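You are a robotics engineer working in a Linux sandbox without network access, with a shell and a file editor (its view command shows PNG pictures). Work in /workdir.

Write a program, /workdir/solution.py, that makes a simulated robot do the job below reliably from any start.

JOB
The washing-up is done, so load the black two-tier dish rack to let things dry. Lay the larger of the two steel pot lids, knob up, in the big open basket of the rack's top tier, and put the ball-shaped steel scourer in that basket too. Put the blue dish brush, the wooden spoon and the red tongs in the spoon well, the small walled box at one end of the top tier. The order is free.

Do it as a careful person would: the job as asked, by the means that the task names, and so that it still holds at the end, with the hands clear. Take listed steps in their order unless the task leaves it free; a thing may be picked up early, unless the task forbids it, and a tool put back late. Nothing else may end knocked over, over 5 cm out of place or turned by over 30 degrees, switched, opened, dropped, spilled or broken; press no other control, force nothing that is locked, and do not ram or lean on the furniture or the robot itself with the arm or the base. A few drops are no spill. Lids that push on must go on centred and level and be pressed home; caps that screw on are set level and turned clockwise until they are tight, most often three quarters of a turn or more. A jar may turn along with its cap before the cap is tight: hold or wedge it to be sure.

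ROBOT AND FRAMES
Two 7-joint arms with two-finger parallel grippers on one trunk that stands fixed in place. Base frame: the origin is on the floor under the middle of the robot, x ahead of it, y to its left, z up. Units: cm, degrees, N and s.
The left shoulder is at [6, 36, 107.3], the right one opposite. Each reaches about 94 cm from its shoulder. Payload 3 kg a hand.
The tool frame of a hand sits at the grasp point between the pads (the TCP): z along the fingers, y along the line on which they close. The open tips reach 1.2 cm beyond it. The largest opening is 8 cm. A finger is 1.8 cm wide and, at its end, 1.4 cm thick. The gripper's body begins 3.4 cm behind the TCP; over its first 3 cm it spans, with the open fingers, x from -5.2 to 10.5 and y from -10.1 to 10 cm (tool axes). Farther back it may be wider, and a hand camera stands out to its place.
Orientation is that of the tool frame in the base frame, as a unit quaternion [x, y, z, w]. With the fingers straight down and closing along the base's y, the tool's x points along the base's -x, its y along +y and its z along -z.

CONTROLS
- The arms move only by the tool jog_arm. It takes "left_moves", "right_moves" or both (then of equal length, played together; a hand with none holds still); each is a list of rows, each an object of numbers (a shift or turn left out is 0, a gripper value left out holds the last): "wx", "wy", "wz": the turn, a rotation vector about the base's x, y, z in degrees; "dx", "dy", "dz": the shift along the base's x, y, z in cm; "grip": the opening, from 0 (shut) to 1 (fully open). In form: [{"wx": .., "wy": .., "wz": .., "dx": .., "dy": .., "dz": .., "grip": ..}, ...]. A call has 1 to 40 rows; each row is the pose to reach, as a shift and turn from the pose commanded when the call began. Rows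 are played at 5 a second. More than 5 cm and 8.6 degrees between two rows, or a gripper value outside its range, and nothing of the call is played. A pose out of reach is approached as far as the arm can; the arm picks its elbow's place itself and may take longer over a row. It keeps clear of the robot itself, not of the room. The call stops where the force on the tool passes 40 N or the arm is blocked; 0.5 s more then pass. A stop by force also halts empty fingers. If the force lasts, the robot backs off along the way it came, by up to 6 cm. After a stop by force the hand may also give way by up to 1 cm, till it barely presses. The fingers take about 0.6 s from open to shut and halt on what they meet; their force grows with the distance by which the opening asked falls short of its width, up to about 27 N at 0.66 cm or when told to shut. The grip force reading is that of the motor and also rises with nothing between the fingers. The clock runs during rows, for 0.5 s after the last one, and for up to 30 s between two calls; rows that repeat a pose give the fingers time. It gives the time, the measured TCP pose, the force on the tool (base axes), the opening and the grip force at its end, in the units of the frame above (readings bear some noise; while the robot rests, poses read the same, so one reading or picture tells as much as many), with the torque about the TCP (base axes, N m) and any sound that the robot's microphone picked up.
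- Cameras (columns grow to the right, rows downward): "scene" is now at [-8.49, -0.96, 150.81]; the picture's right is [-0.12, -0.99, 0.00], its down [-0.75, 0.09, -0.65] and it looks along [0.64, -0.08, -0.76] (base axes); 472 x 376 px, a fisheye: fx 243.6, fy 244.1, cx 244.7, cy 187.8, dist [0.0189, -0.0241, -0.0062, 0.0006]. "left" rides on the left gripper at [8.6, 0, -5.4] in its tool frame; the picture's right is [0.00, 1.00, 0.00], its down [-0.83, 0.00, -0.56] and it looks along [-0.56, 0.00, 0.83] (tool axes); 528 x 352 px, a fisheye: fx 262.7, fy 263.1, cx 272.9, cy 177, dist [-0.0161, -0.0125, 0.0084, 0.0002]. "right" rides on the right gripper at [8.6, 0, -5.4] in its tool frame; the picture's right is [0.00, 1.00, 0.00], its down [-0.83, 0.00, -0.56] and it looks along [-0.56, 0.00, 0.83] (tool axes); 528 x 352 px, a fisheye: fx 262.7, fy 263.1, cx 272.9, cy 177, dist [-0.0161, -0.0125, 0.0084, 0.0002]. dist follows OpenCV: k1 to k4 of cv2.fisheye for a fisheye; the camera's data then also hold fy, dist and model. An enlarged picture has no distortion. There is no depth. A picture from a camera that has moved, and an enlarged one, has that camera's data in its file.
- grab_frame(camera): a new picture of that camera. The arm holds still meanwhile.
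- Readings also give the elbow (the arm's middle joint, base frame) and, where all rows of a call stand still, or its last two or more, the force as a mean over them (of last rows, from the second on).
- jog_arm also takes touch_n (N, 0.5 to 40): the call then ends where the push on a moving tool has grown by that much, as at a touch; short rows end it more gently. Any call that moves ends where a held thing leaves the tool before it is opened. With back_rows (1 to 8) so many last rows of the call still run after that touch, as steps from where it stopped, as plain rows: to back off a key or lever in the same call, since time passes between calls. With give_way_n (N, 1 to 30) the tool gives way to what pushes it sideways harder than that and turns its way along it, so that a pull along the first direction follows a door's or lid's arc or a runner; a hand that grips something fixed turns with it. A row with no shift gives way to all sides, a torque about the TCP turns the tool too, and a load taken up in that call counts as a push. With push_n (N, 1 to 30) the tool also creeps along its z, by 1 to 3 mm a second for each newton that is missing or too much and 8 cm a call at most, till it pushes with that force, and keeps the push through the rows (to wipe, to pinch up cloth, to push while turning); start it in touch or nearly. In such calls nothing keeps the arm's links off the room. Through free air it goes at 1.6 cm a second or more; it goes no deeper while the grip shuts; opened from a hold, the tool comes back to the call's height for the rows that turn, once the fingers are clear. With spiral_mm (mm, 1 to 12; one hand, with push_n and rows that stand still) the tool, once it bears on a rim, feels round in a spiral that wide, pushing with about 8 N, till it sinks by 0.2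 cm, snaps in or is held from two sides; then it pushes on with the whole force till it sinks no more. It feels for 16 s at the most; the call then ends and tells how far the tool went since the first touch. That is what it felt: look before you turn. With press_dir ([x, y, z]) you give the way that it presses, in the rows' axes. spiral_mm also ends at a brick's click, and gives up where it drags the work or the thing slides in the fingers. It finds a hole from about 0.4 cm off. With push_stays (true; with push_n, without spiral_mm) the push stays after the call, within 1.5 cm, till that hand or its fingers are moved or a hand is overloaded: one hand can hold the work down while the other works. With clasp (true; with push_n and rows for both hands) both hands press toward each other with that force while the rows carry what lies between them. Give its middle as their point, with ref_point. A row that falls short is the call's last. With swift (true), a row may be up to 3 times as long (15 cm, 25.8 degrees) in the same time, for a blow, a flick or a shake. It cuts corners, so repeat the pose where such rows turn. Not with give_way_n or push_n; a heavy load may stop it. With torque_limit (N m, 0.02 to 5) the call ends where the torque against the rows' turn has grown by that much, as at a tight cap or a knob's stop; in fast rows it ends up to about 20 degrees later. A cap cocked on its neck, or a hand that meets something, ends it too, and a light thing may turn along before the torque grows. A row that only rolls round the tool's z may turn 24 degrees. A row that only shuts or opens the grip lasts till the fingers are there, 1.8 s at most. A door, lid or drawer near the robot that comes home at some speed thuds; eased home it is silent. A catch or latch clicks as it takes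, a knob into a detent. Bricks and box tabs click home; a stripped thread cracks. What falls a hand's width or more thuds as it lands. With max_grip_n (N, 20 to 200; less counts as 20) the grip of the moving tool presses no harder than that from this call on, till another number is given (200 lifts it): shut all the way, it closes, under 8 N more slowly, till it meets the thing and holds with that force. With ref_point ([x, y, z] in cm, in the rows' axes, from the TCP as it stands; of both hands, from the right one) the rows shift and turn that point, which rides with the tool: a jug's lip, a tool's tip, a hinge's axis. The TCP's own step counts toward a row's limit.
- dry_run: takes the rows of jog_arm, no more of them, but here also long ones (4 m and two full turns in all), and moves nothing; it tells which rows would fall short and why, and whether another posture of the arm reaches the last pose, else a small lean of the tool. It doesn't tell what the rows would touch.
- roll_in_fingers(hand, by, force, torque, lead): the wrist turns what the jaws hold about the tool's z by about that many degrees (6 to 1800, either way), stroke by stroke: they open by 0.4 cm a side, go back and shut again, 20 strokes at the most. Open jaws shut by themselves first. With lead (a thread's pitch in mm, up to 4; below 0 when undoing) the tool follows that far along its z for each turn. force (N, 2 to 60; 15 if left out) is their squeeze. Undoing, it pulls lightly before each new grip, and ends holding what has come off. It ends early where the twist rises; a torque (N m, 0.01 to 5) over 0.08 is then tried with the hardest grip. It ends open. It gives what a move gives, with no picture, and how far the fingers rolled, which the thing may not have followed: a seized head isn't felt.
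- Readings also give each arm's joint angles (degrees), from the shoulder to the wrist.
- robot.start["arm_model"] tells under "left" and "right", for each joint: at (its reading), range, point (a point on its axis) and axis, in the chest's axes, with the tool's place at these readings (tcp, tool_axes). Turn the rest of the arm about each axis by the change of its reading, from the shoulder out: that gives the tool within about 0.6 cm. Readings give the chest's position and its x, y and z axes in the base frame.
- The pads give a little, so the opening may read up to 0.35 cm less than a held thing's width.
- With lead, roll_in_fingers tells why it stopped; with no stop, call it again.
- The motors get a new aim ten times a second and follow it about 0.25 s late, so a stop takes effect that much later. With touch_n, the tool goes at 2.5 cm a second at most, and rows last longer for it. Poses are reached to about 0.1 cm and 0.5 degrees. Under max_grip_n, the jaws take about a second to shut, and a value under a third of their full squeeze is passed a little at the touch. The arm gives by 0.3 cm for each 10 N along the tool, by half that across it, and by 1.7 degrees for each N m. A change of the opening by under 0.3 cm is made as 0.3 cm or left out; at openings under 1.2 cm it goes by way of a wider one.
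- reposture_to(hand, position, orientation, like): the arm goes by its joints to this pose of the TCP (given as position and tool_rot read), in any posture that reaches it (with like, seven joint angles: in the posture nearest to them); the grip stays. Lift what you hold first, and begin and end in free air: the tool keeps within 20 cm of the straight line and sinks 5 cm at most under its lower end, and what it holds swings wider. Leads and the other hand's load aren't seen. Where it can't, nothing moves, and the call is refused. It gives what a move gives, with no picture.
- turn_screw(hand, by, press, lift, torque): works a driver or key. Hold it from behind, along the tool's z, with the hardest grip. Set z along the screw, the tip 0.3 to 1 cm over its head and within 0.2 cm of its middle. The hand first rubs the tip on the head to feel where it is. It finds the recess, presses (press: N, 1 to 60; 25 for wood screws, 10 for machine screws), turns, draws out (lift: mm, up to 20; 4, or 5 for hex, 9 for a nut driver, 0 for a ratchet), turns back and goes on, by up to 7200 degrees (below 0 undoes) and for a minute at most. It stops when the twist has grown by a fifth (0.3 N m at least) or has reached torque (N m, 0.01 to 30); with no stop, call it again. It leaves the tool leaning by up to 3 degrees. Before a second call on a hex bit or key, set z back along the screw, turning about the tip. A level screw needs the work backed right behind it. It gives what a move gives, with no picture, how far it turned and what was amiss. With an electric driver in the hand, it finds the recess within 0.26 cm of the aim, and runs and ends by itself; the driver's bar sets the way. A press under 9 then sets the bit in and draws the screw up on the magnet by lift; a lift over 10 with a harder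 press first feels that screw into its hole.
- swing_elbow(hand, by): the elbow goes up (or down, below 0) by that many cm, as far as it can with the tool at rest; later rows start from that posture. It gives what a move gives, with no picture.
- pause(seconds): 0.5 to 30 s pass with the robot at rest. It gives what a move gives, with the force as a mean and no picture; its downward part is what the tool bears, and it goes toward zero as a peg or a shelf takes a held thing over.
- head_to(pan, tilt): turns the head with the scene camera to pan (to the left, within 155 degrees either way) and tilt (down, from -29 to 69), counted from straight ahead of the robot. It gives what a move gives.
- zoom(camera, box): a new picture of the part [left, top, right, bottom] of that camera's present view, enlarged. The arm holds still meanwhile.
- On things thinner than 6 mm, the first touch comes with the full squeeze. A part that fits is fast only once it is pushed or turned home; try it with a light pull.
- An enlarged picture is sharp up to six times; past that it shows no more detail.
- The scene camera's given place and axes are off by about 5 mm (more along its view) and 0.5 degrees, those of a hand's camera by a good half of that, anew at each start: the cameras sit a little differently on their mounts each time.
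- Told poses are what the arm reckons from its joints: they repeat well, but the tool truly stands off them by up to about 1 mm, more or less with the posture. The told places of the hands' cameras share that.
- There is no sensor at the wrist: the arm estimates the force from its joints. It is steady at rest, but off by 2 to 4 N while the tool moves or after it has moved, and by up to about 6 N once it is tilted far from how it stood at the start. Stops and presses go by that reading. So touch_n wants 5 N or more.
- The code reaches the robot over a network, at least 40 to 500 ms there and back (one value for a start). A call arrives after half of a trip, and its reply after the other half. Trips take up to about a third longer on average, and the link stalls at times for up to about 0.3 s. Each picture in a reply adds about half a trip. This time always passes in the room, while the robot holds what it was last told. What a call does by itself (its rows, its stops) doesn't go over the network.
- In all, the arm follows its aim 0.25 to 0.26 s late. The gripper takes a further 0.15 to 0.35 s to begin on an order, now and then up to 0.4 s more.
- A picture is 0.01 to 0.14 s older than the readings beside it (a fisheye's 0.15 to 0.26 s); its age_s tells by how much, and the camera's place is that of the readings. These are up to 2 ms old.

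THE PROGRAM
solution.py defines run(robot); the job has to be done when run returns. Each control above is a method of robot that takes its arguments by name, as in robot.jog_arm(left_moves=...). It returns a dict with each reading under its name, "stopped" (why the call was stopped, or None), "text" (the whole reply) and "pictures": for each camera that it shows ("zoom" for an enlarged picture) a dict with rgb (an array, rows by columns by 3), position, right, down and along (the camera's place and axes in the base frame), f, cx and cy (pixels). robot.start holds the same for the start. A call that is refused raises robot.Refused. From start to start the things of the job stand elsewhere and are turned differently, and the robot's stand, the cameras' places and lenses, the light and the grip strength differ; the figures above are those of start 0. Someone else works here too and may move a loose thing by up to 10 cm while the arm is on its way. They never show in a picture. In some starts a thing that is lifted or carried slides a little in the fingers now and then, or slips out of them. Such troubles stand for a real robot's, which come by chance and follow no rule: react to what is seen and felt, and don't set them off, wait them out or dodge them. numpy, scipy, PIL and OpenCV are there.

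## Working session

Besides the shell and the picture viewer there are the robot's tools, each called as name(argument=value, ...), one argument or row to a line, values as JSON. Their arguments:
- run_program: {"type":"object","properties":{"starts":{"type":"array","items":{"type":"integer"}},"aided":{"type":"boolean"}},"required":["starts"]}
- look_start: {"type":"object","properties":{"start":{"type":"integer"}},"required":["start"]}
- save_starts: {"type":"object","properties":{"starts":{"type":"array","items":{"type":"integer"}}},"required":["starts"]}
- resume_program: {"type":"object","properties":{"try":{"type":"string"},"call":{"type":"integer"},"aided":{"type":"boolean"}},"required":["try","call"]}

Start 0 reads:
time_s: 0.0
left_position: [47.98, 21.7, 139.13]
left_tool_rot: [0.0, 1.0, 0.0, 0.0]
left_contact_force: [0.0, 0.0, 0.0]
left_torque: [0.0, 0.0, 0.0]
left_gripper_width: 8.0
left_finger_force: 0.1
left_joint angles: [9.3, -11.8, 7.7, 83.3, 1.7, 108.4, 17.4]
left_elbow: [7.3, 34.7, 139.9]
right_position: [44.88, -18.51, 137.4]
right_tool_rot: [0.001, 1.0, 0.0, 0.0]
right_contact_force: [0.0, 0.0, 0.0]
right_torque: [0.0, 0.0, 0.0]
right_gripper_width: 8.0
right_finger_force: 0.0
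right_joint angles: [11.6, -16.6, 9.6, 90.9, 2.8, 105.5, 21.6]
right_elbow: [4.49, -34.92, 139.9]
chest position: [0.01, -0.0, 107.29]
chest axes: [[1.0, 0.0, 0.0], [0.0, 1.0, 0.0], [0.0, 0.0, 1.0]]
head pan, tilt: [-6.9, 49.5]
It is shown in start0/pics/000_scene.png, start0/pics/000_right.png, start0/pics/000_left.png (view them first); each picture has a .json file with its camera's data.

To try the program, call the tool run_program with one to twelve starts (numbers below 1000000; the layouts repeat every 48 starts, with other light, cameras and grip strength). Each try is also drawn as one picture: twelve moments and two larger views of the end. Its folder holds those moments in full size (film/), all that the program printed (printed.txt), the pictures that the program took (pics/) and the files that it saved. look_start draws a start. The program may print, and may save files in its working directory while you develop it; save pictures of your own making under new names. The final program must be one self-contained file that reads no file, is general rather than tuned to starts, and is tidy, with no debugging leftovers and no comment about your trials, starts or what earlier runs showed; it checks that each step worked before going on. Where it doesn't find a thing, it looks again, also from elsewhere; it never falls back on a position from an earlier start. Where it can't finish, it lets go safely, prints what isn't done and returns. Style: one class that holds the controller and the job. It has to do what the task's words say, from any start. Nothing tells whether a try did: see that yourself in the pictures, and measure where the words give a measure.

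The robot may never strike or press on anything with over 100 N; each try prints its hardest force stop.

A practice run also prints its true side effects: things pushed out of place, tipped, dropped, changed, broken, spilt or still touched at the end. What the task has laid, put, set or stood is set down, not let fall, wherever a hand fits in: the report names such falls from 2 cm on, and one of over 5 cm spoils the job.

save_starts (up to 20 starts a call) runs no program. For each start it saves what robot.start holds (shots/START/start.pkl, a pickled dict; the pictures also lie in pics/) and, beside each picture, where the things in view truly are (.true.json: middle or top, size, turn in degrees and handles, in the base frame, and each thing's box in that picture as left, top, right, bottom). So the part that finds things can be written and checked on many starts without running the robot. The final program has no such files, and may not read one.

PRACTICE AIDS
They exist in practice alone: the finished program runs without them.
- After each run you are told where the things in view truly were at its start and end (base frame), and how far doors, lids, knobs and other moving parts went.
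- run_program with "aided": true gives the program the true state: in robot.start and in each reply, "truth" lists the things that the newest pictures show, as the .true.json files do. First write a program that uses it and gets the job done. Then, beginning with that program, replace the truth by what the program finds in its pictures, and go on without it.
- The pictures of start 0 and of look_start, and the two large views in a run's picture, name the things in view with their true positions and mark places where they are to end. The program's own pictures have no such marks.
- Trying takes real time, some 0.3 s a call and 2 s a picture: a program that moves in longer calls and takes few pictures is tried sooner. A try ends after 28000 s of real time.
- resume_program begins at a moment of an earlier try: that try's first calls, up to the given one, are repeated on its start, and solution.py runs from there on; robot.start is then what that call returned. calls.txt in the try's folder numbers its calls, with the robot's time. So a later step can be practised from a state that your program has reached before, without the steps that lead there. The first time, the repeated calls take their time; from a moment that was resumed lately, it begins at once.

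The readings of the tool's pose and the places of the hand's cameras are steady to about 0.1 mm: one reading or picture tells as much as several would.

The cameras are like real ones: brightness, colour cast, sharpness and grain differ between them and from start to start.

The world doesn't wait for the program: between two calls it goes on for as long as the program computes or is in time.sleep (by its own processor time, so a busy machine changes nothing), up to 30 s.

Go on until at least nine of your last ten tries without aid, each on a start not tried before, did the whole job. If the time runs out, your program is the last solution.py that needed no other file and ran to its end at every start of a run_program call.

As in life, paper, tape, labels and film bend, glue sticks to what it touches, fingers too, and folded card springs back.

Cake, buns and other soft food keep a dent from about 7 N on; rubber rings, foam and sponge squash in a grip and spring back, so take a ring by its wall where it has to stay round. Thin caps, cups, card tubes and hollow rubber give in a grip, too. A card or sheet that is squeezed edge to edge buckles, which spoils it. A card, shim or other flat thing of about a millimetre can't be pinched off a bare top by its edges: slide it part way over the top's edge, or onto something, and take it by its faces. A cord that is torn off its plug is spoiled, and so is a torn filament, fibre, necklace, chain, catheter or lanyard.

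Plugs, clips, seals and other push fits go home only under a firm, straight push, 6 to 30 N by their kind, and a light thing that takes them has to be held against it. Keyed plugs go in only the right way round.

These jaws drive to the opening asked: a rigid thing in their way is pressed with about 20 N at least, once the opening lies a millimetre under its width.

```bash
cd /workdir; ls -laR . | head -50; cat start0/pics/*.json; nproc; free -g; python3 -c "import cv2, scipy, numpy; print(cv2.__version__, scipy.__version__, numpy.__version__)"; pip list 2>/dev/null
```

```text
.:
total 16
drwxr-xr-x  4 agent agent 4096 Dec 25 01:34 .
drwxr-xr-x 22 root  root  4096 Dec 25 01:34 ..
drwxr-xr-x  2 agent agent 4096 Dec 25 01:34 pics
drwxr-xr-x  3 agent agent 4096 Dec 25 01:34 start0

./pics:
total 8
drwxr-xr-x 2 agent agent 4096 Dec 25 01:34 .
drwxr-xr-x 4 agent agent 4096 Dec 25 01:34 ..

./start0:
total 12
drwxr-xr-x 3 agent agent 4096 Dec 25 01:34 .
drwxr-xr-x 4 agent agent 4096 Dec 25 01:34 ..
drwxr-xr-x 2 agent agent 4096 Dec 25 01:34 pics

./start0/pics:
total 808
drwxr-xr-x 2 agent agent   4096 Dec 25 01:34 .
drwxr-xr-x 3 agent agent   4096 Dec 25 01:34 ..
-rw-r--r-- 1 agent agent    271 Jan  1  1970 000_left.json
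-rw-r--r-- 1 agent agent 274880 Jan  1  1970 000_left.png
-rw-r--r-- 1 agent agent    268 Jan  1  1970 000_right.json
-rw-r--r-- 1 agent agent 274475 Jan  1  1970 000_right.png
-rw-r--r-- 1 agent agent    274 Jan  1  1970 000_scene.json
-rw-r--r-- 1 agent agent 246938 Jan  1  1970 000_scene.png
{"position": [39.41, 21.75, 144.58], "right": [0.0016, 1.0, 0.0003], "down": [0.8273, -0.0015, 0.5618], "along": [0.5618, -0.0006, -0.8273], "f": 262.7, "cx": 272.9, "cy": 177.0, "fy": 263.1, "dist": [-0.0161, -0.0125, 0.0084, 0.0002], "model": "fisheye", "age_s": 0.176}{"position": [36.16, -18.59, 142.8], "right": [0.0028, 1.0, 0.0], "down": [0.8273, -0.0024, 0.5618], "along": [0.5618, -0.0015, -0.8273], "f": 262.7, "cx": 272.9, "cy": 177.0, "fy": 263.1, "dist": [-0.0161, -0.0125, 0.0084, 0.0002], "model": "fisheye", "age_s": 0.199}{"position": [-8.49, -0.96, 150.81], "right": [-0.1198, -0.9928, 0.0], "down": [-0.7548, 0.0911, -0.6495], "along": [0.6449, -0.0778, -0.7603], "f": 243.6, "cx": 244.7, "cy": 187.8, "fy": 244.1, "dist": [0.0189, -0.0241, -0.0062, 0.0006], "model": "fisheye", "age_s": 0.222}2
               total        used        free      shared  buff/cache   available
Mem:               3           0           3           0           0           3
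Swap:              0           0           0
4.12.0 1.16.1 2.3.5
```

View /workdir/start0/pics/000_scene.png

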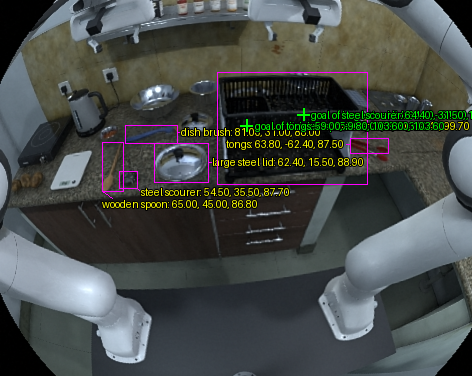

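View /workdir/start0/pics/000_right.png

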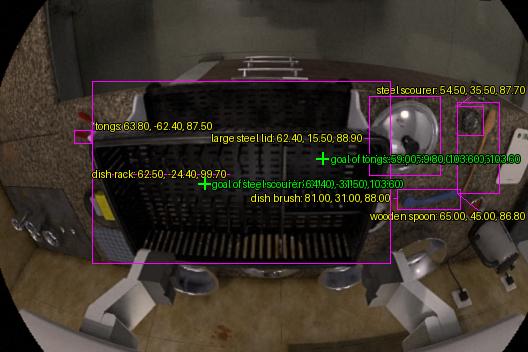

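View /workdir/start0/pics/000_left.png

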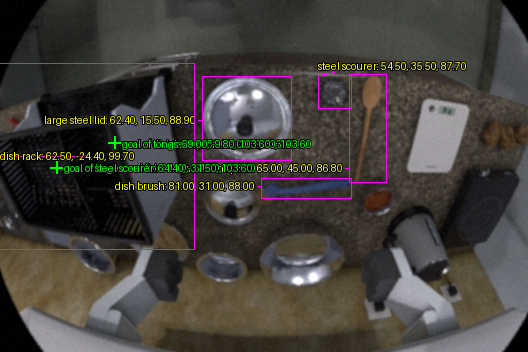

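save_starts(
  starts=[0,1,2,3,4,5,6,7,8,9,10,11,12,13,14,15,16,17,18,19],
)

```text
shots/0: start.pkl, pics/000_scene.true.json, pics/000_right.true.json, pics/000_left.true.json
shots/1: start.pkl, pics/000_scene.true.json, pics/000_right.true.json, pics/000_left.true.json
shots/2: start.pkl, pics/000_scene.true.json, pics/000_right.true.json, pics/000_left.true.json
shots/3: start.pkl, pics/000_scene.true.json, pics/000_right.true.json, pics/000_left.true.json
shots/4: start.pkl, pics/000_scene.true.json, pics/000_right.true.json, pics/000_left.true.json
shots/5: start.pkl, pics/000_scene.true.json, pics/000_right.true.json, pics/000_left.true.json
shots/6: start.pkl, pics/000_scene.true.json, pics/000_right.true.json, pics/000_left.true.json
shots/7: start.pkl, pics/000_scene.true.json, pics/000_right.true.json, pics/000_left.true.json
shots/8: start.pkl, pics/000_scene.true.json, pics/000_right.true.json, pics/000_left.true.json
shots/9: start.pkl, pics/000_scene.true.json, pics/000_right.true.json, pics/000_left.true.json
shots/10: start.pkl, pics/000_scene.true.json, pics/000_right.true.json, pics/000_left.true.json
shots/11: start.pkl, pics/000_scene.true.json, pics/000_right.true.json, pics/000_left.true.json
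shots/12: start.pkl, pics/000_scene.true.json, pics/000_right.true.json, pics/000_left.true.json
shots/13: start.pkl, pics/000_scene.true.json, pics/000_right.true.json, pics/000_left.true.json
shots/14: start.pkl, pics/000_scene.true.json, pics/000_right.true.json, pics/000_left.true.json
shots/15: start.pkl, pics/000_scene.true.json, pics/000_right.true.json, pics/000_left.true.json
shots/16: start.pkl, pics/000_scene.true.json, pics/000_right.true.json, pics/000_left.true.json
shots/17: start.pkl, pics/000_scene.true.json, pics/000_right.true.json, pics/000_left.true.json
shots/18: start.pkl, pics/000_scene.true.json, pics/000_right.true.json, pics/000_left.true.json
shots/19: start.pkl, pics/000_scene.true.json, pics/000_right.true.json, pics/000_left.true.json
```

```bash
cd /workdir; ls -R shots/0; for c in scene left right; do cat shots/0/pics/000_$c.true.json; echo; done; python3 -c "
import pickle
d=pickle.load(open('shots/0/start.pkl','rb'))
for k,v in d.items():
    if k=='pictures':
        for c,p in v.items(): print(c,{a:(b.shape if a=='rgb' else b) for a,b in p.items()})
    else: print(k,repr(v))
"
```

```text
shots/0:
pics
start.pkl

shots/0/pics:
000_left.json
000_left.png
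000_left.true.json
000_right.json
000_right.png
000_right.true.json
000_scene.json
000_scene.png
000_scene.true.json
{"time_s": 0.0, "things": [{"name": "large steel lid", "centre": [62.4, 15.5, 88.9], "size": [21.4, 21.4, 5.8], "yaw": 104.0, "tilt": 0, "foot_top_z": [86.0, 91.8], "handles": [[62.4, 15.5, 91.0]], "box": [154, 143, 208, 182]}, {"name": "dish rack top basket", "top": [64.4, -31.5, 103.6], "size": [22.0, 28.0], "yaw": -180.0}, {"name": "steel scourer", "centre": [54.5, 35.5, 87.7], "size": [7.4, 7.4, 3.5], "yaw": -125.0, "tilt": 0, "foot_top_z": [86.0, 89.5], "box": [119, 171, 137, 188]}, {"name": "dish brush", "centre": [81.0, 31.0, 88.0], "size": [25.0, 5.0, 3.9], "yaw": -88.0, "tilt": 0, "foot_top_z": [86.0, 89.9], "handles": [[80.7, 37.5, 87.3]], "box": [125, 125, 177, 143]}, {"name": "dish rack spoon well", "top": [59.0, -9.8, 103.6], "size": [11.0, 13.0], "yaw": -180.0}, {"name": "wooden spoon", "centre": [65.0, 45.0, 86.8], "size": [29.9, 4.8, 1.6], "yaw": 180.0, "tilt": 0, "foot_top_z": [86.0, 87.6], "handles": [[70.9, 45.0, 86.6]], "box": [102, 142, 123, 191]}, {"name": "tongs", "centre": [63.8, -62.4, 87.5], "size": [26.9, 4.5, 3.0], "yaw": -122.0, "tilt": 0, "foot_top_z": [86.0, 89.0], "handles": [[64.2, -59.0, 87.5]], "box": [350, 138, 388, 153]}, {"name": "dish rack", "centre": [62.5, -24.4, 99.7], "size": [29.7, 46.9, 27.4], "yaw": -180.0, "tilt": 0, "foot_top_z": [86.0, 113.4], "box": [217, 72, 367, 184]}]}
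{"time_s": 0.0, "things": [{"name": "large steel lid", "centre": [62.4, 15.5, 88.9], "size": [21.4, 21.4, 5.8], "yaw": 104.0, "tilt": 0, "foot_top_z": [86.0, 91.8], "handles": [[62.4, 15.5, 91.0]], "box": [202, 76, 291, 160]}, {"name": "dish rack top basket", "top": [64.4, -31.5, 103.6], "size": [22.0, 28.0], "yaw": -180.0}, {"name": "steel scourer", "centre": [54.5, 35.5, 87.7], "size": [7.4, 7.4, 3.5], "yaw": -125.0, "tilt": 0, "foot_top_z": [86.0, 89.5], "box": [318, 75, 351, 108]}, {"name": "dish brush", "centre": [81.0, 31.0, 88.0], "size": [25.0, 5.0, 3.9], "yaw": -88.0, "tilt": 0, "foot_top_z": [86.0, 89.9], "handles": [[80.7, 37.5, 87.3]], "box": [261, 178, 351, 198]}, {"name": "dish rack spoon well", "top": [59.0, -9.8, 103.6], "size": [11.0, 13.0], "yaw": -180.0}, {"name": "wooden spoon", "centre": [65.0, 45.0, 86.8], "size": [29.9, 4.8, 1.6], "yaw": 180.0, "tilt": 0, "foot_top_z": [86.0, 87.6], "handles": [[70.9, 45.0, 86.6]], "box": [349, 74, 386, 182]}, {"name": "tongs", "centre": [63.8, -62.4, 87.5], "size": [26.9, 4.5, 3.0], "yaw": -122.0, "tilt": 0, "foot_top_z": [86.0, 89.0], "handles": [[64.2, -59.0, 87.5]]}, {"name": "dish rack", "centre": [62.5, -24.4, 99.7], "size": [29.7, 46.9, 27.4], "yaw": -180.0, "tilt": 0, "foot_top_z": [86.0, 113.4], "box": [-15, 63, 194, 249]}]}
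{"time_s": 0.0, "things": [{"name": "large steel lid", "centre": [62.4, 15.5, 88.9], "size": [21.4, 21.4, 5.8], "yaw": 104.0, "tilt": 0, "foot_top_z": [86.0, 91.8], "handles": [[62.4, 15.5, 91.0]], "box": [369, 96, 440, 175]}, {"name": "dish rack top basket", "top": [64.4, -31.5, 103.6], "size": [22.0, 28.0], "yaw": -180.0}, {"name": "steel scourer", "centre": [54.5, 35.5, 87.7], "size": [7.4, 7.4, 3.5], "yaw": -125.0, "tilt": 0, "foot_top_z": [86.0, 89.5], "box": [457, 106, 483, 135]}, {"name": "dish brush", "centre": [81.0, 31.0, 88.0], "size": [25.0, 5.0, 3.9], "yaw": -88.0, "tilt": 0, "foot_top_z": [86.0, 89.9], "handles": [[80.7, 37.5, 87.3]], "box": [397, 189, 460, 209]}, {"name": "dish rack spoon well", "top": [59.0, -9.8, 103.6], "size": [11.0, 13.0], "yaw": -180.0}, {"name": "wooden spoon", "centre": [65.0, 45.0, 86.8], "size": [29.9, 4.8, 1.6], "yaw": 180.0, "tilt": 0, "foot_top_z": [86.0, 87.6], "handles": [[70.9, 45.0, 86.6]], "box": [457, 102, 499, 193]}, {"name": "tongs", "centre": [63.8, -62.4, 87.5], "size": [26.9, 4.5, 3.0], "yaw": -122.0, "tilt": 0, "foot_top_z": [86.0, 89.0], "handles": [[64.2, -59.0, 87.5]], "box": [74, 130, 91, 143]}, {"name": "dish rack", "centre": [62.5, -24.4, 99.7], "size": [29.7, 46.9, 27.4], "yaw": -180.0, "tilt": 0, "foot_top_z": [86.0, 113.4], "box": [92, 81, 390, 263]}]}
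stopped None
text 'time_s: 0.0\nleft_position: [47.98, 21.7, 139.13]\nleft_tool_rot: [0.0, 1.0, 0.0, 0.0]\nleft_contact_force: [0.0, 0.0, 0.0]\nleft_torque: [0.0, 0.0, 0.0]\nleft_gripper_width: 8.0\nleft_finger_force: 0.1\nleft_joint angles: [9.3, -11.8, 7.7, 83.3, 1.7, 108.4, 17.4]\nleft_elbow: [7.3, 34.7, 139.9]\nright_position: [44.88, -18.51, 137.4]\nright_tool_rot: [0.001, 1.0, 0.0, 0.0]\nright_contact_force: [0.0, 0.0, 0.0]\nright_torque: [0.0, 0.0, 0.0]\nright_gripper_width: 8.0\nright_finger_force: 0.0\nright_joint angles: [11.6, -16.6, 9.6, 90.9, 2.8, 105.5, 21.6]\nright_elbow: [4.49, -34.92, 139.9]\nchest position: [0.01, -0.0, 107.29]\nchest axes: [[1.0, 0.0, 0.0], [0.0, 1.0, 0.0], [0.0, 0.0, 1.0]]\nhead pan, tilt: [-6.9, 49.5]'
time_s 0.0
left_position [47.98, 21.7, 139.13]
left_tool_rot [0.0, 1.0, 0.0, 0.0]
left_contact_force [0.0, 0.0, 0.0]
left_torque [0.0, 0.0, 0.0]
left_gripper_width 8.0
left_finger_force 0.1
left_joint angles [9.3, -11.8, 7.7, 83.3, 1.7, 108.4, 17.4]
left_elbow [7.3, 34.7, 139.9]
right_position [44.88, -18.51, 137.4]
right_tool_rot [0.001, 1.0, 0.0, 0.0]
right_contact_force [0.0, 0.0, 0.0]
right_torque [0.0, 0.0, 0.0]
right_gripper_width 8.0
right_finger_force 0.0
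right_joint angles [11.6, -16.6, 9.6, 90.9, 2.8, 105.5, 21.6]
right_elbow [4.49, -34.92, 139.9]
chest position [0.01, -0.0, 107.29]
chest axes [[1.0, 0.0, 0.0], [0.0, 1.0, 0.0], [0.0, 0.0, 1.0]]
head pan, tilt [-6.9, 49.5]
scene {'position': array([ -8.49,  -0.96, 150.81]), 'right': array([-0.1198, -0.9928,  0.    ]), 'down': array([-0.7548,  0.0911, -0.6495]), 'along': array([ 0.6449, -0.0778, -0.7603]), 'f': 243.6, 'cx': 244.7, 'cy': 187.8, 'fy': 244.1, 'dist': array([ 0.0189, -0.0241, -0.0062,  0.0006]), 'model': 'fisheye', 'age_s': 0.222, 'rgb': (376, 472, 3)}
right {'position': array([ 36.16, -18.59, 142.8 ]), 'right': array([0.0028, 1.    , 0.    ]), 'down': array([ 0.8273, -0.0024,  0.5618]), 'along': array([ 0.5618, -0.0015, -0.8273]), 'f': 262.7, 'cx': 272.9, 'cy': 177.0, 'fy': 263.1, 'dist': array([-0.0161, -0.0125,  0.0084,  0.0002]), 'model': 'fisheye', 'age_s': 0.199, 'rgb': (352, 528, 3)}
left {'position': array([ 39.41,  21.75, 144.58]), 'right': array([1.6e-03, 1.0e+00, 3.0e-04]), 'down': array([ 0.8273, -0.0015,  0.5618]), 'along': array([ 5.618e-01, -6.000e-04, -8.273e-01]), 'f': 262.7, 'cx': 272.9, 'cy': 177.0, 'fy': 263.1, 'dist': array([-0.0161, -0.0125,  0.0084,  0.0002]), 'model': 'fisheye', 'age_s': 0.176, 'rgb': (352, 528, 3)}
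arm_model {'left': {'at': [9.27, -11.78, 7.74, 83.29, 1.67, 108.37, 17.39], 'range': [[-164.0, 164.0], [-99.0, 99.0], [-164.0, 164.0], [6.0, 174.0], [-164.0, 164.0], [-33.0, 179.0], [-209.0, 119.0]], 'point': [[6.0, 36.0, 0.0], [6.0, 36.0, 0.0], [-0.37, 37.04, 30.93], [7.35, 34.65, 32.6], [39.58, 24.32, 52.54], [39.58, 24.32, 52.54], [47.98, 21.69, 41.84]], 'axis': [[0.0, 0.0, -1.0], [0.1611, 0.9869, 0.0], [0.2016, -0.0329, -0.9789], [0.2898, 0.9567, 0.0275], [-0.9057, 0.2834, -0.3153], [0.2987, 0.9544, -0.0001], [-0.0001, 0.0001, 1.0]], 'slides': [False, False, False, False, False, False, False], 'tcp': [47.98, 21.69, 31.84], 'tool_axes': [[-1.0, -0.0002, -0.0001], [-0.0002, 1.0, -0.0001], [0.0001, -0.0001, -1.0]]}, 'right': {'at': [11.62, -16.64, 9.6, 90.91, 2.8, 105.52, 21.64], 'range': [[-164.0, 164.0], [-99.0, 99.0], [-164.0, 164.0], [6.0, 174.0], [-164.0, 164.0], [-33.0, 179.0], [-209.0, 119.0]], 'point': [[6.0, -36.0, 0.0], [6.0, -36.0, 0.0], [-2.87, -37.82, 30.28], [4.49, -34.91, 32.61], [36.7, -21.72, 50.81], [36.7, -21.72, 50.81], [44.88, -18.49, 40.1]], 'axis': [[0.0, 0.0, 1.0], [-0.2014, 0.9795, 0.0], [-0.2805, -0.0577, 0.9581], [-0.3552, 0.9336, -0.0478], [0.896, 0.3546, 0.2672], [-0.3677, 0.9299, -0.0007], [-0.0001, -0.0008, -1.0]], 'slides': [False, False, False, False, False, False, False], 'tcp': [44.88, -18.5, 30.1], 'tool_axes': [[-1.0, 0.001, 0.0001], [0.001, 1.0, -0.0008], [-0.0001, -0.0008, -1.0]]}}
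```

save_starts(
  starts=[20,21,22,23,24,25,26,27,28,29,30,31,32,33,34,35,36,37,38,39],
)

```text
shots/20: start.pkl, pics/000_scene.true.json, pics/000_right.true.json, pics/000_left.true.json
shots/21: start.pkl, pics/000_scene.true.json, pics/000_right.true.json, pics/000_left.true.json
shots/22: start.pkl, pics/000_scene.true.json, pics/000_right.true.json, pics/000_left.true.json
shots/23: start.pkl, pics/000_scene.true.json, pics/000_right.true.json, pics/000_left.true.json
shots/24: start.pkl, pics/000_scene.true.json, pics/000_right.true.json, pics/000_left.true.json
shots/25: start.pkl, pics/000_scene.true.json, pics/000_right.true.json, pics/000_left.true.json
shots/26: start.pkl, pics/000_scene.true.json, pics/000_right.true.json, pics/000_left.true.json
shots/27: start.pkl, pics/000_scene.true.json, pics/000_right.true.json, pics/000_left.true.json
shots/28: start.pkl, pics/000_scene.true.json, pics/000_right.true.json, pics/000_left.true.json
shots/29: start.pkl, pics/000_scene.true.json, pics/000_right.true.json, pics/000_left.true.json
shots/30: start.pkl, pics/000_scene.true.json, pics/000_right.true.json, pics/000_left.true.json
shots/31: start.pkl, pics/000_scene.true.json, pics/000_right.true.json, pics/000_left.true.json
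shots/32: start.pkl, pics/000_scene.true.json, pics/000_right.true.json, pics/000_left.true.json
shots/33: start.pkl, pics/000_scene.true.json, pics/000_right.true.json, pics/000_left.true.json
shots/34: start.pkl, pics/000_scene.true.json, pics/000_right.true.json, pics/000_left.true.json
shots/35: start.pkl, pics/000_scene.true.json, pics/000_right.true.json, pics/000_left.true.json
shots/36: start.pkl, pics/000_scene.true.json, pics/000_right.true.json, pics/000_left.true.json
shots/37: start.pkl, pics/000_scene.true.json, pics/000_right.true.json, pics/000_left.true.json
shots/38: start.pkl, pics/000_scene.true.json, pics/000_right.true.json, pics/000_left.true.json
shots/39: start.pkl, pics/000_scene.true.json, pics/000_right.true.json, pics/000_left.true.json
```

```bash
cd /workdir; cat > lib0.py <<'E'
import json,pickle,numpy as np
def truth(s):
    T={}
    for c in ['scene','left','right']:
        for t in json.load(open(f'shots/{s}/pics/000_{c}.true.json'))['things']:
            T.setdefault(t['name'],t)
    return T
def start(s): return pickle.load(open(f'shots/{s}/start.pkl','rb'))
E
python3 -c "
from lib0 import *
for s in range(40):
    T=truth(s);d=start(s)
    print(s,d['left_position'],d['right_position'],d['head pan, tilt'],d['chest position'])
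    for n in sorted(T):
        t=T[n];print('    ',n,t.get('centre',t.get('top')),t['size'],t['yaw'],t.get('handles',''), t.get('foot_top_z',''))
" > all.txt; head -90 all.txt
python3 -c "
from lib0 import *
import cv2
for k in range(2):
  rows=[]
  for r in range(3):
    rows.append(np.hstack([start(k*12+r*4+c)['pictures']['scene']['rgb'][:280] for c in range(4)]))
  cv2.imwrite(f'm{k}.png',np.vstack(rows)[:,:,::-1])
"
```

```text
0 [47.98, 21.7, 139.13] [44.88, -18.51, 137.4] [-6.9, 49.5] [0.01, -0.0, 107.29]
     dish brush [81.0, 31.0, 88.0] [25.0, 5.0, 3.9] -88.0 [[80.7, 37.5, 87.3]] [86.0, 89.9]
     dish rack [62.5, -24.4, 99.7] [29.7, 46.9, 27.4] -180.0  [86.0, 113.4]
     dish rack spoon well [59.0, -9.8, 103.6] [11.0, 13.0] -180.0  
     dish rack top basket [64.4, -31.5, 103.6] [22.0, 28.0] -180.0  
     large steel lid [62.4, 15.5, 88.9] [21.4, 21.4, 5.8] 104.0 [[62.4, 15.5, 91.0]] [86.0, 91.8]
     steel scourer [54.5, 35.5, 87.7] [7.4, 7.4, 3.5] -125.0  [86.0, 89.5]
     tongs [63.8, -62.4, 87.5] [26.9, 4.5, 3.0] -122.0 [[64.2, -59.0, 87.5]] [86.0, 89.0]
     wooden spoon [65.0, 45.0, 86.8] [29.9, 4.8, 1.6] 180.0 [[70.9, 45.0, 86.6]] [86.0, 87.6]
1 [47.03, 11.88, 136.34] [44.78, -18.7, 140.27] [-0.5, 35.3] [0.01, -0.0, 107.3]
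     dish brush [81.0, 26.0, 88.0] [25.0, 5.0, 3.9] -88.0 [[80.7, 32.5, 87.3]] [86.0, 89.9]
     dish rack spoon well [58.9, -14.8, 103.6] [11.0, 13.0] 180.0  
     dish rack top basket [64.3, -36.5, 103.6] [22.0, 28.0] 180.0  
     large steel lid [65.5, 13.1, 88.9] [21.4, 21.4, 5.8] 0.0 [[65.5, 13.1, 91.0]] [86.0, 91.8]
     steel scourer [63.8, 31.1, 87.7] [7.4, 7.4, 3.5] -159.0  [86.0, 89.5]
     tongs [66.6, -58.9, 87.5] [26.9, 4.5, 3.0] -170.0 [[69.5, -56.9, 87.5]] [86.0, 89.0]
     wooden spoon [65.0, 40.0, 86.8] [29.9, 4.8, 1.6] 180.0 [[71.0, 39.9, 86.6]] [86.0, 87.6]
2 [36.56, 18.69, 145.36] [48.11, -23.92, 135.14] [-10.0, 34.8] [0.0, 0.01, 107.28]
     dish brush [81.0, 31.0, 88.0] [25.0, 5.0, 3.9] -88.0 [[80.7, 37.5, 87.3]] [86.0, 89.9]
     dish rack [62.5, -24.4, 99.7] [29.7, 46.9, 27.4] -180.0  [86.0, 113.4]
     dish rack spoon well [59.0, -9.8, 103.6] [11.0, 13.0] -180.0  
     dish rack top basket [64.4, -31.5, 103.6] [22.0, 28.0] -180.0  
     large steel lid [59.3, 17.1, 88.9] [21.4, 21.4, 5.8] 8.0 [[59.3, 17.1, 91.0]] [86.0, 91.8]
     steel scourer [69.8, 35.9, 87.7] [7.4, 7.4, 3.5] -74.0  [86.0, 89.5]
     tongs [69.9, -59.8, 87.5] [26.9, 4.5, 3.0] -176.0 [[73.0, -58.1, 87.5]] [86.0, 89.0]
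     wooden spoon [65.0, 45.0, 86.8] [29.9, 4.8, 1.6] 180.0 [[70.9, 45.0, 86.6]] [86.0, 87.6]
3 [42.81, 22.78, 140.5] [42.51, -23.32, 139.39] [-15.7, 39.1] [0.02, -0.0, 107.3]
     dish brush [86.0, 31.0, 88.0] [25.0, 5.0, 3.9] -88.0 [[85.7, 37.5, 87.3]] [86.0, 89.9]
     dish rack spoon well [63.9, -9.8, 103.6] [11.0, 13.0] 180.0  
     dish rack top basket [69.3, -31.5, 103.6] [22.0, 28.0] 180.0  
     large steel lid [67.2, 17.2, 88.9] [21.4, 21.4, 5.8] -95.0 [[67.2, 17.2, 91.0]] [86.0, 91.8]
     steel scourer [74.6, 37.1, 87.7] [7.4, 7.4, 3.5] -8.0  [86.0, 89.5]
     tongs [68.5, -56.6, 87.5] [26.9, 4.5, 3.0] -13.0 [[65.1, -57.3, 87.5]] [86.0, 89.0]
     wooden spoon [70.0, 45.0, 86.8] [29.9, 4.8, 1.6] 180.0 [[76.0, 44.9, 86.6]] [86.0, 87.6]
4 [31.63, 11.26, 143.96] [38.17, -15.02, 143.21] [-13.4, 26.4] [0.0, 0.0, 107.3]
     dish brush [86.0, 31.0, 88.0] [25.0, 5.0, 3.9] -88.0 [[85.7, 37.5, 87.3]] [86.0, 89.9]
     dish rack spoon well [63.9, -9.8, 103.6] [11.0, 13.0] 180.0  
     dish rack top basket [69.3, -31.5, 103.6] [22.0, 28.0] 180.0  
     large steel lid [66.1, 12.8, 88.9] [21.4, 21.4, 5.8] -175.0 [[66.1, 12.8, 91.0]] [86.0, 91.8]
     steel scourer [59.1, 33.6, 87.7] [7.4, 7.4, 3.5] 2.0  [86.0, 89.5]
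     wooden spoon [70.0, 45.0, 86.8] [29.9, 4.8, 1.6] 180.0 [[76.0, 44.9, 86.6]] [86.0, 87.6]
5 [39.02, 12.74, 141.11] [31.91, -10.48, 144.78] [10.5, 39.1] [-0.01, -0.0, 107.3]
     dish brush [81.0, 31.0, 88.0] [25.0, 5.0, 3.9] -88.0 [[80.7, 37.5, 87.3]] [86.0, 89.9]
     dish rack spoon well [58.9, -9.8, 103.6] [11.0, 13.0] 180.0  
     dish rack top basket [64.3, -31.5, 103.6] [22.0, 28.0] 180.0  
     large steel lid [64.0, 16.2, 88.9] [21.4, 21.4, 5.8] 100.0 [[64.0, 16.2, 91.0]] [86.0, 91.8]
     steel scourer [67.8, 36.3, 87.7] [7.4, 7.4, 3.5] -154.0  [86.0, 89.5]
     tongs [65.5, -58.5, 87.5] [26.9, 4.5, 3.0] 180.0 [[68.7, -57.0, 87.5]] [86.0, 89.0]
     wooden spoon [65.0, 45.0, 86.8] [29.9, 4.8, 1.6] 180.0 [[71.0, 44.9, 86.6]] [86.0, 87.6]
6 [37.64, 16.43, 143.63] [45.53, -16.82, 138.67] [1.9, 51.3] [-0.02, 0.01, 107.32]
     dish brush [81.0, 31.0, 88.0] [25.0, 5.0, 3.9] -88.0 [[80.7, 37.5, 87.3]] [86.0, 89.9]
     dish rack [62.5, -24.5, 99.7] [29.7, 46.9, 27.4] 180.0  [86.0, 113.4]
     dish rack spoon well [58.9, -9.8, 103.6] [11.0, 13.0] 180.0  
     dish rack top basket [64.3, -31.5, 103.6] [22.0, 28.0] 180.0  
     large steel lid [64.0, 17.0, 88.9] [21.4, 21.4, 5.8] 180.0 [[64.0, 17.0, 91.0]] [86.0, 91.8]
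     steel scourer [69.4, 34.6, 87.7] [7.4, 7.4, 3.5] -36.0  [86.0, 89.5]
     tongs [70.8, -57.1, 87.5] [26.9, 4.5, 3.0] -176.0 [[73.8, -55.5, 87.5]] [86.0, 89.0]
     wooden spoon [65.0, 45.0, 86.8] [29.9, 4.8, 1.6] 180.0 [[71.0, 44.9, 86.6]] [86.0, 87.6]
7 [36.77, 18.24, 143.75] [38.25, -14.88, 144.06] [-1.9, 37.1] [0.02, 0.01, 107.3]
     dish brush [86.0, 31.0, 88.0] [25.0, 5.0, 3.9] -88.0 [[85.7, 37.5, 87.3]] [86.0, 89.9]
     dish rack spoon well [64.0, -9.8, 103.6] [11.0, 13.0] -180.0  
     dish rack top basket [69.4, -31.5, 103.6] [22.0, 28.0] -180.0  
     large steel lid [65.6, 12.1, 88.9] [21.4, 21.4, 5.8] 93.0 [[65.6, 12.1, 91.0]] [86.0, 91.8]
     steel scourer [67.0, 34.3, 87.7] [7.4, 7.4, 3.5] -37.0  [86.0, 89.5]
     tongs [78.6, -58.5, 87.5] [26.9, 4.5, 3.0] 3.0 [[75.5, -60.1, 87.5]] [86.0, 89.0]
     wooden spoon [70.0, 45.0, 86.8] [29.9, 4.8, 1.6] 180.0 [[75.9, 45.0, 86.6]] [86.0, 87.6]
8 [42.75, 22.93, 142.6] [39.38, -11.63, 140.73] [-0.4, 24.4] [-0.01, -0.01, 107.29]
     dish brush [86.0, 36.0, 88.0] [25.0, 5.0, 3.9] -88.0 [[85.7, 42.5, 87.3]] [86.0, 89.9]
     dish rack spoon well [63.9, -4.8, 103.6] [11.0, 13.0] 180.0  
     dish rack top basket [69.3, -26.5, 103.6] [22.0, 28.0] 180.0  
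     large steel lid [66.2, 18.5, 88.9] [21.4, 21.4, 5.8] -103.0 [[66.2, 18.5, 91.0]] [86.0, 91.8]
     steel scourer [59.0, 38.9, 87.7] [7.4, 7.4, 3.5] 39.0  [86.0, 89.5]
     tongs [70.6, -55.0, 87.5] [26.9, 4.5, 3.0] 180.0 [[73.8, -53.6, 87.5]] [86.0, 89.0]
     wooden spoon [65.9, 52.7, 86.8] [29.9, 4.8, 1.6] -14.0 [[60.2, 54.1, 86.6]] [86.0, 87.6]
9 [43.78, 20.84, 139.77] [37.62, -16.43, 143.62] [-20.2, 56.9] [0.01, 0.0, 107.31]
     dish brush [81.0, 31.0, 88.0] [25.0, 5.0, 3.9] -88.0 [[80.7, 37.5, 87.3]] [86.0, 89.9]
     dish rack spoon well [58.9, -9.8, 103.6] [11.0, 13.0] 180.0  
     dish rack top basket [64.3, -31.5, 103.6] [22.0, 28.0] 180.0  
     large steel lid [60.6, 17.2, 88.9] [21.4, 21.4, 5.8] -168.0 [[60.6, 17.2, 91.0]] [86.0, 91.8]
     steel scourer [59.0, 36.7, 87.7] [7.4, 7.4, 3.5] -98.0  [86.0, 89.5]
     tongs [65.5, -58.5, 87.5] [26.9, 4.5, 3.0] 180.0 [[68.7, -57.0, 87.5]] [86.0, 89.0]
     wooden spoon [65.0, 45.0, 86.8] [29.9, 4.8, 1.6] 180.0 [[71.0, 44.9, 86.6]] [86.0, 87.6]
10 [49.43, 16.22, 137.45] [36.14, -19.41, 144.65] [-7.5, 42.1] [-0.01, -0.03, 107.3]
     dish brush [81.0, 31.0, 88.0] [25.0, 5.0, 3.9] -88.0 [[80.7, 37.5, 87.3]] [86.0, 89.9]
     dish rack spoon well [58.9, -9.8, 103.6] [11.0, 13.0] 180.0  
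     dish rack top basket [64.3, -31.5, 103.6] [22.0, 28.0] 180.0  
     large steel lid [63.7, 14.2, 88.9] [21.4, 21.4, 5.8] -4.0 [[63.7, 14.2, 91.0]] [86.0, 91.8]
     steel scourer [55.1, 36.2, 87.7] [7.4, 7.4, 3.5] -95.0  [86.0, 89.5]
     wooden spoon [65.0, 45.0, 86.8] [29.9, 4.8, 1.6] 180.0 [[71.0, 44.9, 86.6]] [86.0, 87.6]
11 [45.05, 18.11, 137.76] [42.05, -24.16, 140.02] [-12.0, 21.6] [-0.01, -0.0, 107.33]
```

View /workdir/m0.png

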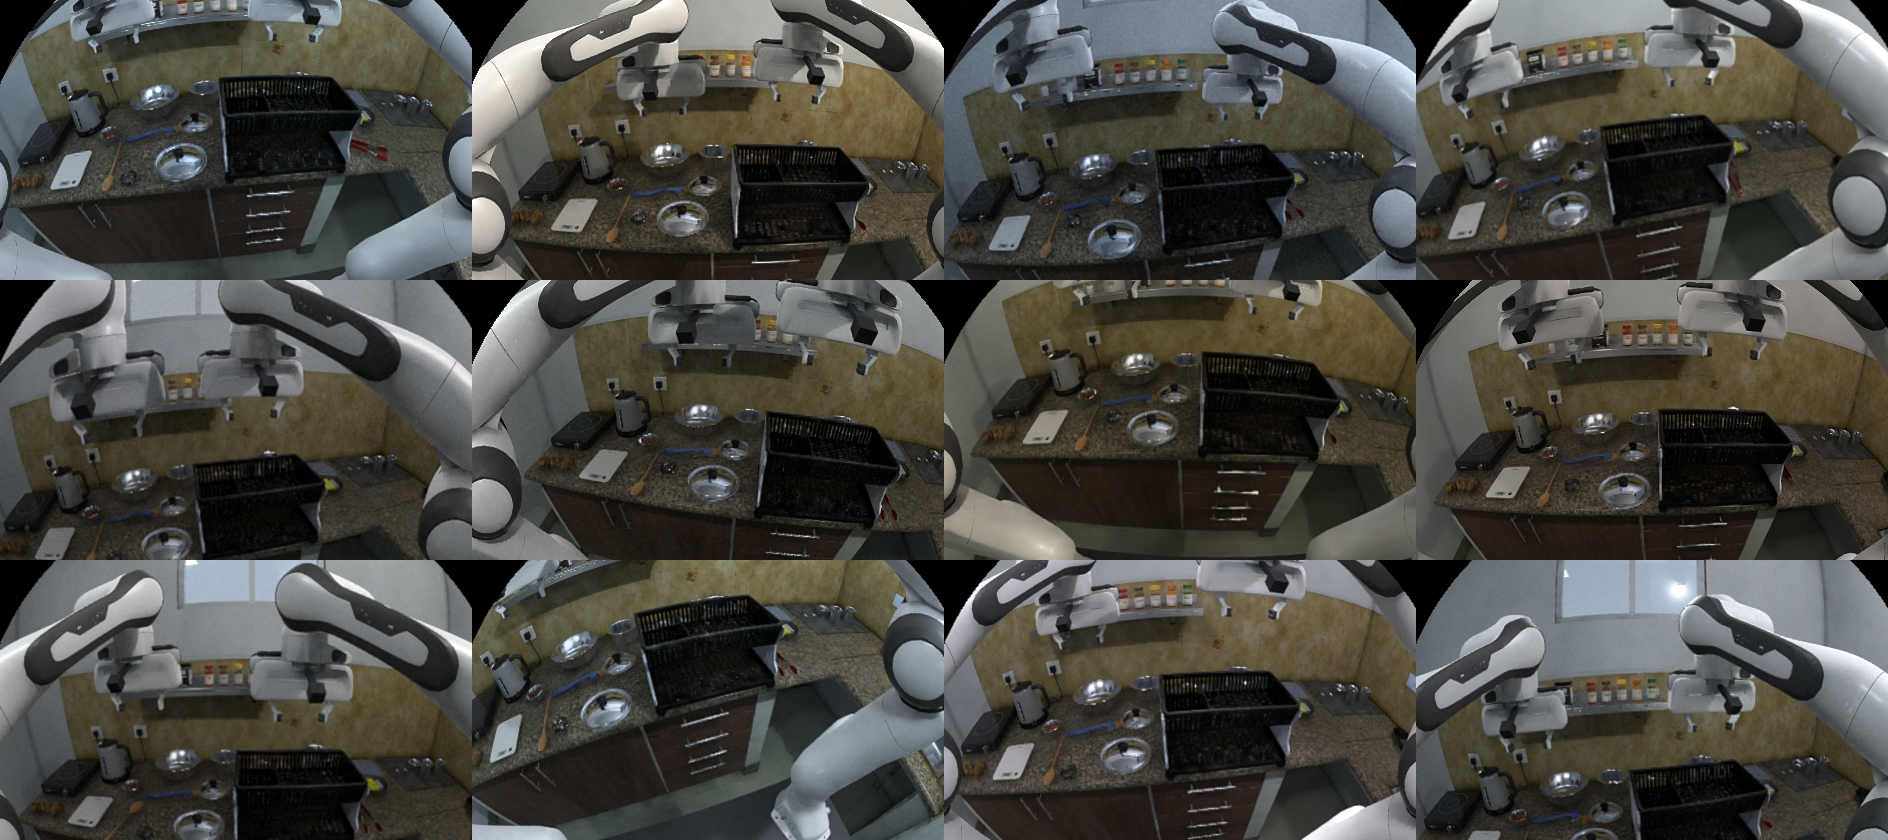

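save_starts(
  starts=[40,41,42,43,44,45,46,47],
)

```text
shots/40: start.pkl, pics/000_scene.true.json, pics/000_right.true.json, pics/000_left.true.json
shots/41: start.pkl, pics/000_scene.true.json, pics/000_right.true.json, pics/000_left.true.json
shots/42: start.pkl, pics/000_scene.true.json, pics/000_right.true.json, pics/000_left.true.json
shots/43: start.pkl, pics/000_scene.true.json, pics/000_right.true.json, pics/000_left.true.json
shots/44: start.pkl, pics/000_scene.true.json, pics/000_right.true.json, pics/000_left.true.json
shots/45: start.pkl, pics/000_scene.true.json, pics/000_right.true.json, pics/000_left.true.json
shots/46: start.pkl, pics/000_scene.true.json, pics/000_right.true.json, pics/000_left.true.json
shots/47: start.pkl, pics/000_scene.true.json, pics/000_right.true.json, pics/000_left.true.json
```

```bash
cd /workdir; python3 -c "
from lib0 import *
for s in range(48):
    T=truth(s);d=start(s)
    def f(n):
        if n not in T: return '      -         '
        t=T[n];c=t.get('centre',t.get('top'));return '%5.1f %5.1f %4.0f|'%(c[0],c[1],t['yaw'])
    print('%2d'%s,*[f(n) for n in ['dish rack spoon well','large steel lid','steel scourer','dish brush','wooden spoon','tongs']], T['dish rack spoon well']['top'][2])
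"
```

```text
 0  59.0  -9.8 -180|  62.4  15.5  104|  54.5  35.5 -125|  81.0  31.0  -88|  65.0  45.0  180|  63.8 -62.4 -122| 103.6
 1  58.9 -14.8  180|  65.5  13.1    0|  63.8  31.1 -159|  81.0  26.0  -88|  65.0  40.0  180|  66.6 -58.9 -170| 103.6
 2  59.0  -9.8 -180|  59.3  17.1    8|  69.8  35.9  -74|  81.0  31.0  -88|  65.0  45.0  180|  69.9 -59.8 -176| 103.6
 3  63.9  -9.8  180|  67.2  17.2  -95|  74.6  37.1   -8|  86.0  31.0  -88|  70.0  45.0  180|  68.5 -56.6  -13| 103.6
 4  63.9  -9.8  180|  66.1  12.8 -175|  59.1  33.6    2|  86.0  31.0  -88|  70.0  45.0  180|       -          103.6
 5  58.9  -9.8  180|  64.0  16.2  100|  67.8  36.3 -154|  81.0  31.0  -88|  65.0  45.0  180|  65.5 -58.5  180| 103.6
 6  58.9  -9.8  180|  64.0  17.0  180|  69.4  34.6  -36|  81.0  31.0  -88|  65.0  45.0  180|  70.8 -57.1 -176| 103.6
 7  64.0  -9.8 -180|  65.6  12.1   93|  67.0  34.3  -37|  86.0  31.0  -88|  70.0  45.0  180|  78.6 -58.5    3| 103.6
 8  63.9  -4.8  180|  66.2  18.5 -103|  59.0  38.9   39|  86.0  36.0  -88|  65.9  52.7  -14|  70.6 -55.0  180| 103.6
 9  58.9  -9.8  180|  60.6  17.2 -168|  59.0  36.7  -98|  81.0  31.0  -88|  65.0  45.0  180|  65.5 -58.5  180| 103.6
10  58.9  -9.8  180|  63.7  14.2   -4|  55.1  36.2  -95|  81.0  31.0  -88|  65.0  45.0  180|       -          103.6
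11  59.0 -14.8 -180|  66.2  10.5 -173|  61.7  30.2 -132|  84.2  28.4  -89|  62.1  41.1 -180|  69.9 -60.4 -167| 103.6
12  58.9 -14.8  180|  62.3  11.7  -73|  61.5  31.4  154|  84.4  29.0   91|  65.0  40.0  180|  65.5 -63.5  180| 103.6
13  59.0  -9.8 -180|  61.8  11.7 -178|  58.2  33.8  170|  81.0  31.0  -88|  65.0  45.0  180|  68.1 -56.0  -15| 103.6
14  64.0 -14.8 -180|  65.2   9.3   15|  63.7  48.5   77|  80.1  30.3   13|  70.0  40.0  180|  76.2 -61.2   16| 103.6
15  59.0  -9.8 -180|  60.2  13.9   87|  53.8  35.7  -23|  81.0  31.0  -88|  65.0  45.0  180|  73.0 -58.7    2| 103.6
16  58.9 -14.8  180|  58.9  11.6   86|  71.8  32.8   73|  81.0  26.0  -88|  62.8  43.8    4|  66.8 -62.4 -178| 103.6
17  58.9  -9.8  180|  58.5  15.6   93|  67.0  34.1 -106|  84.7  32.6   85|  65.0  45.0  180|  65.5 -58.5  180| 103.6
18  58.9 -14.8  180|  64.0   9.1 -169|  67.7  31.9 -172|  81.0  26.0  -88|  65.0  40.0  180|  61.1 -67.3  -59| 103.6
19  59.0  -9.8 -180|  59.3  16.6   79|  58.7  35.9   30|  81.0  31.0  -88|  65.0  45.0  180|  64.1 -55.9  173| 103.6
20  59.0  -9.8 -180|  61.8  13.2 -168|  62.7  36.4  168|  81.0  31.0  -88|  61.2  46.5    2|  68.9 -59.0 -178| 103.6
21  58.9  -9.8  180|  60.5  18.7 -153|  58.4  52.7   -1|  81.0  31.0  -88|  61.4  41.8  167|  59.1 -61.6 -146| 103.6
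22  59.0  -9.8 -180|  62.5  17.1    7|  62.3  35.8  -35|  81.0  31.0  -88|  65.0  45.0  180|  67.7 -57.0    9| 103.6
23  58.9  -9.8  180|  59.1  16.8 -178|  58.3  36.2 -148|  81.0  31.0  -88|  65.0  45.0  180|  63.0 -53.4 -177| 103.6
24  59.0 -14.8 -180|  64.1   8.5 -177|  66.9  29.6  -30|  81.0  26.0  -88|  65.0  40.0  180|  68.6 -58.0 -175| 103.6
25  58.9  -9.8  180|  58.1  15.0   93|  63.1  36.2   74|  81.0  31.0  -88|  65.0  45.0  180|  66.1 -57.2 -170| 103.6
26  59.0  -9.8 -180|  60.1  12.6 -180|  65.2  33.9  104|  81.0  31.0  -88|  65.0  45.0  180|  69.4 -55.8    0| 103.6
27  58.9  -9.8  180|  64.0  17.0  180|  69.5  34.7   46|  81.0  31.0  -88|  65.0  45.0  180|  64.6 -55.9 -168| 103.6
28  63.9  -9.8  180|  69.0  17.0  180|  66.3  34.2 -165|  86.0  31.0  -88|  70.0  45.0  180|  66.4 -60.4 -179| 103.6
29  59.0  -9.8 -180|  64.0  17.0  180|  68.4  36.3  -82|  82.3  33.7   89|  61.1  47.3 -168|  65.5 -58.5  180| 103.6
30  63.9  -4.8  180|  65.3  20.7  -95|  74.1  40.0 -178|  86.0  36.0  -88|  70.0  50.0  180|  80.3 -49.9   10| 103.6
31  59.0  -9.8 -180|  62.9  14.1  -86|  56.9  34.4   47|  81.0  31.0  -88|  65.0  45.0  180|  65.5 -58.5  180| 103.6
32  59.0  -9.8 -180|  61.7  15.2  102|  60.0  54.1   84|  63.1  33.4    6|  65.0  45.0  180|  65.5 -58.5  180| 103.6
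33  59.0  -9.8 -180|  58.2  12.2  -92|  56.7  33.4   78|  81.0  31.0  -88|  65.0  45.0  180|  68.7 -56.1  175| 103.6
34  58.9 -14.8  180|  64.0  12.0  180|  55.7  28.9  -22|  81.0  26.0  -88|  65.0  40.0  180|  62.8 -67.1 -126| 103.6
35  58.9  -9.8  180|  62.2  16.0  -20|  60.6  35.9  -26|  81.0  31.0  -88|  65.0  45.0  180|  66.3 -62.7  -65| 103.6
36  59.0  -9.8 -180|  62.9  14.3   93|  65.0  33.9   26|  81.0  31.0  -88|  65.0  45.0  180|  65.1 -53.8    8| 103.6
37  64.0  -9.8 -180|  66.8  13.9   71|  61.5  35.9 -167|  86.0  31.0  -88|  68.2  49.0 -176|  66.5 -61.7   39| 103.6
38  64.0  -9.8 -180|  64.8  14.4   97|  70.0  35.0  -30|  86.0  31.0  -88|  70.0  45.0  180|  67.8 -57.3    6| 103.6
39  58.9  -9.8  180|  64.0  17.0  180|  64.3  34.3 -168|  81.0  31.0  -88|  65.0  45.0  180|  64.4 -61.6  -52| 103.6
40  59.0 -14.8 -180|  64.0  12.0  180|  64.7  30.3   70|  86.9  28.5  -92|  63.1  44.7 -159|  65.5 -63.5  180| 103.6
41  58.9  -9.8  180|  64.0  14.7  -92|  66.2  34.7  -65|  81.0  31.0  -88|  65.0  45.0  180|  61.0 -61.9 -135| 103.6
42  58.9 -14.8  180|  64.0  12.0  180|  59.4  27.8  178|  81.0  26.0  -88|  65.0  40.0  180|  69.2 -63.1   -2| 103.6
43  64.0 -14.8 -180|  68.3  10.0  164|  76.0  30.4  144|  86.0  26.0  -88|  70.0  40.0  180|  65.2 -66.8 -167| 103.6
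44  58.9  -9.8  180|  65.8  11.5  -92|  71.5  32.9  -54|  81.0  31.0  -88|  65.0  45.0  180|  60.7 -54.6    7| 103.6
45  58.9  -9.8  180|  62.0  14.7  178|  55.5  36.1 -166|  81.0  31.0  -88|  61.3  45.8  179|  59.6 -61.2  134| 103.6
46  59.0  -9.8 -180|  63.9  12.1    2|  70.2  34.6  148|  81.0  31.0  -88|  65.0  45.0  180|  68.3 -59.4  178| 103.6
47  59.0  -9.8 -180|  64.0  17.0  180|  53.7  34.9   88|  81.0  31.0  -88|  60.5  47.4  161|  60.4 -62.4  -57| 103.6
```

```bash
cd /workdir; cat > solution.py <<'E'
import numpy as np, pickle
from scipy.spatial.transform import Rotation as Rot
DOWN=Rot.from_quat([0,1,0,0])
def run(robot):
    st={'r':robot.start}
    log=[]
    def keep(tag,r):
        print(tag,list(r['pictures']),r['stopped'],r.get('time_s'))
        log.append((tag,r))
    def move(h,p,R,grip=None):
        r=st['r'];p0=np.array(r[h+'_position']);R0=Rot.from_quat(r[h+'_tool_rot'])
        d=np.array(p)-p0;w=(R*R0.inv()).as_rotvec(degrees=True)
        n=int(max(np.linalg.norm(d)/4,np.linalg.norm(w)/7))+1
        rows=[dict(zip(['dx','dy','dz','wx','wy','wz'],map(float,np.r_[d,w]*k/n))) for k in range(1,n+1)]
        r=robot.jog_arm(**{h+'_moves':rows});st['r']=r
        print(r['text']);keep('move',r)
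    def tilt(a,yaw=0): return Rot.from_euler('z',yaw,degrees=True)*Rot.from_euler('y',a,degrees=True)*DOWN
    r=robot.zoom(camera='scene',box=[205,60,385,200]);keep('z',r);print(r['text']);print({k:v for k,v in r['pictures']['zoom'].items() if k!='rgb'})
    move('left',[50,35,135],tilt(34))
    keep('g',robot.grab_frame(camera='left'))
    move('right',[55,-12,130],tilt(34))
    keep('g',robot.grab_frame(camera='right'))
    keep('z',robot.zoom(camera='right',box=[170,100,370,240]))
    keep('z',robot.zoom(camera='right',box=[70,80,290,270]))
    move('right',[55,-35,128],tilt(10))
    keep('z',robot.zoom(camera='right',box=[300,50,500,250]))
    move('right',[60,-62,115],tilt(15))
    keep('z',robot.zoom(camera='right',box=[170,50,370,250]))
    move('left',[62,38,115],tilt(15))
    keep('z',robot.zoom(camera='left',box=[200,20,400,200]))
    keep('z',robot.zoom(camera='left',box=[150,150,350,280]))
    keep('z',robot.zoom(camera='left',box=[50,50,250,220]))
    pickle.dump(log,open('explore1.pkl','wb'))
E
```

```text
(no output)
```

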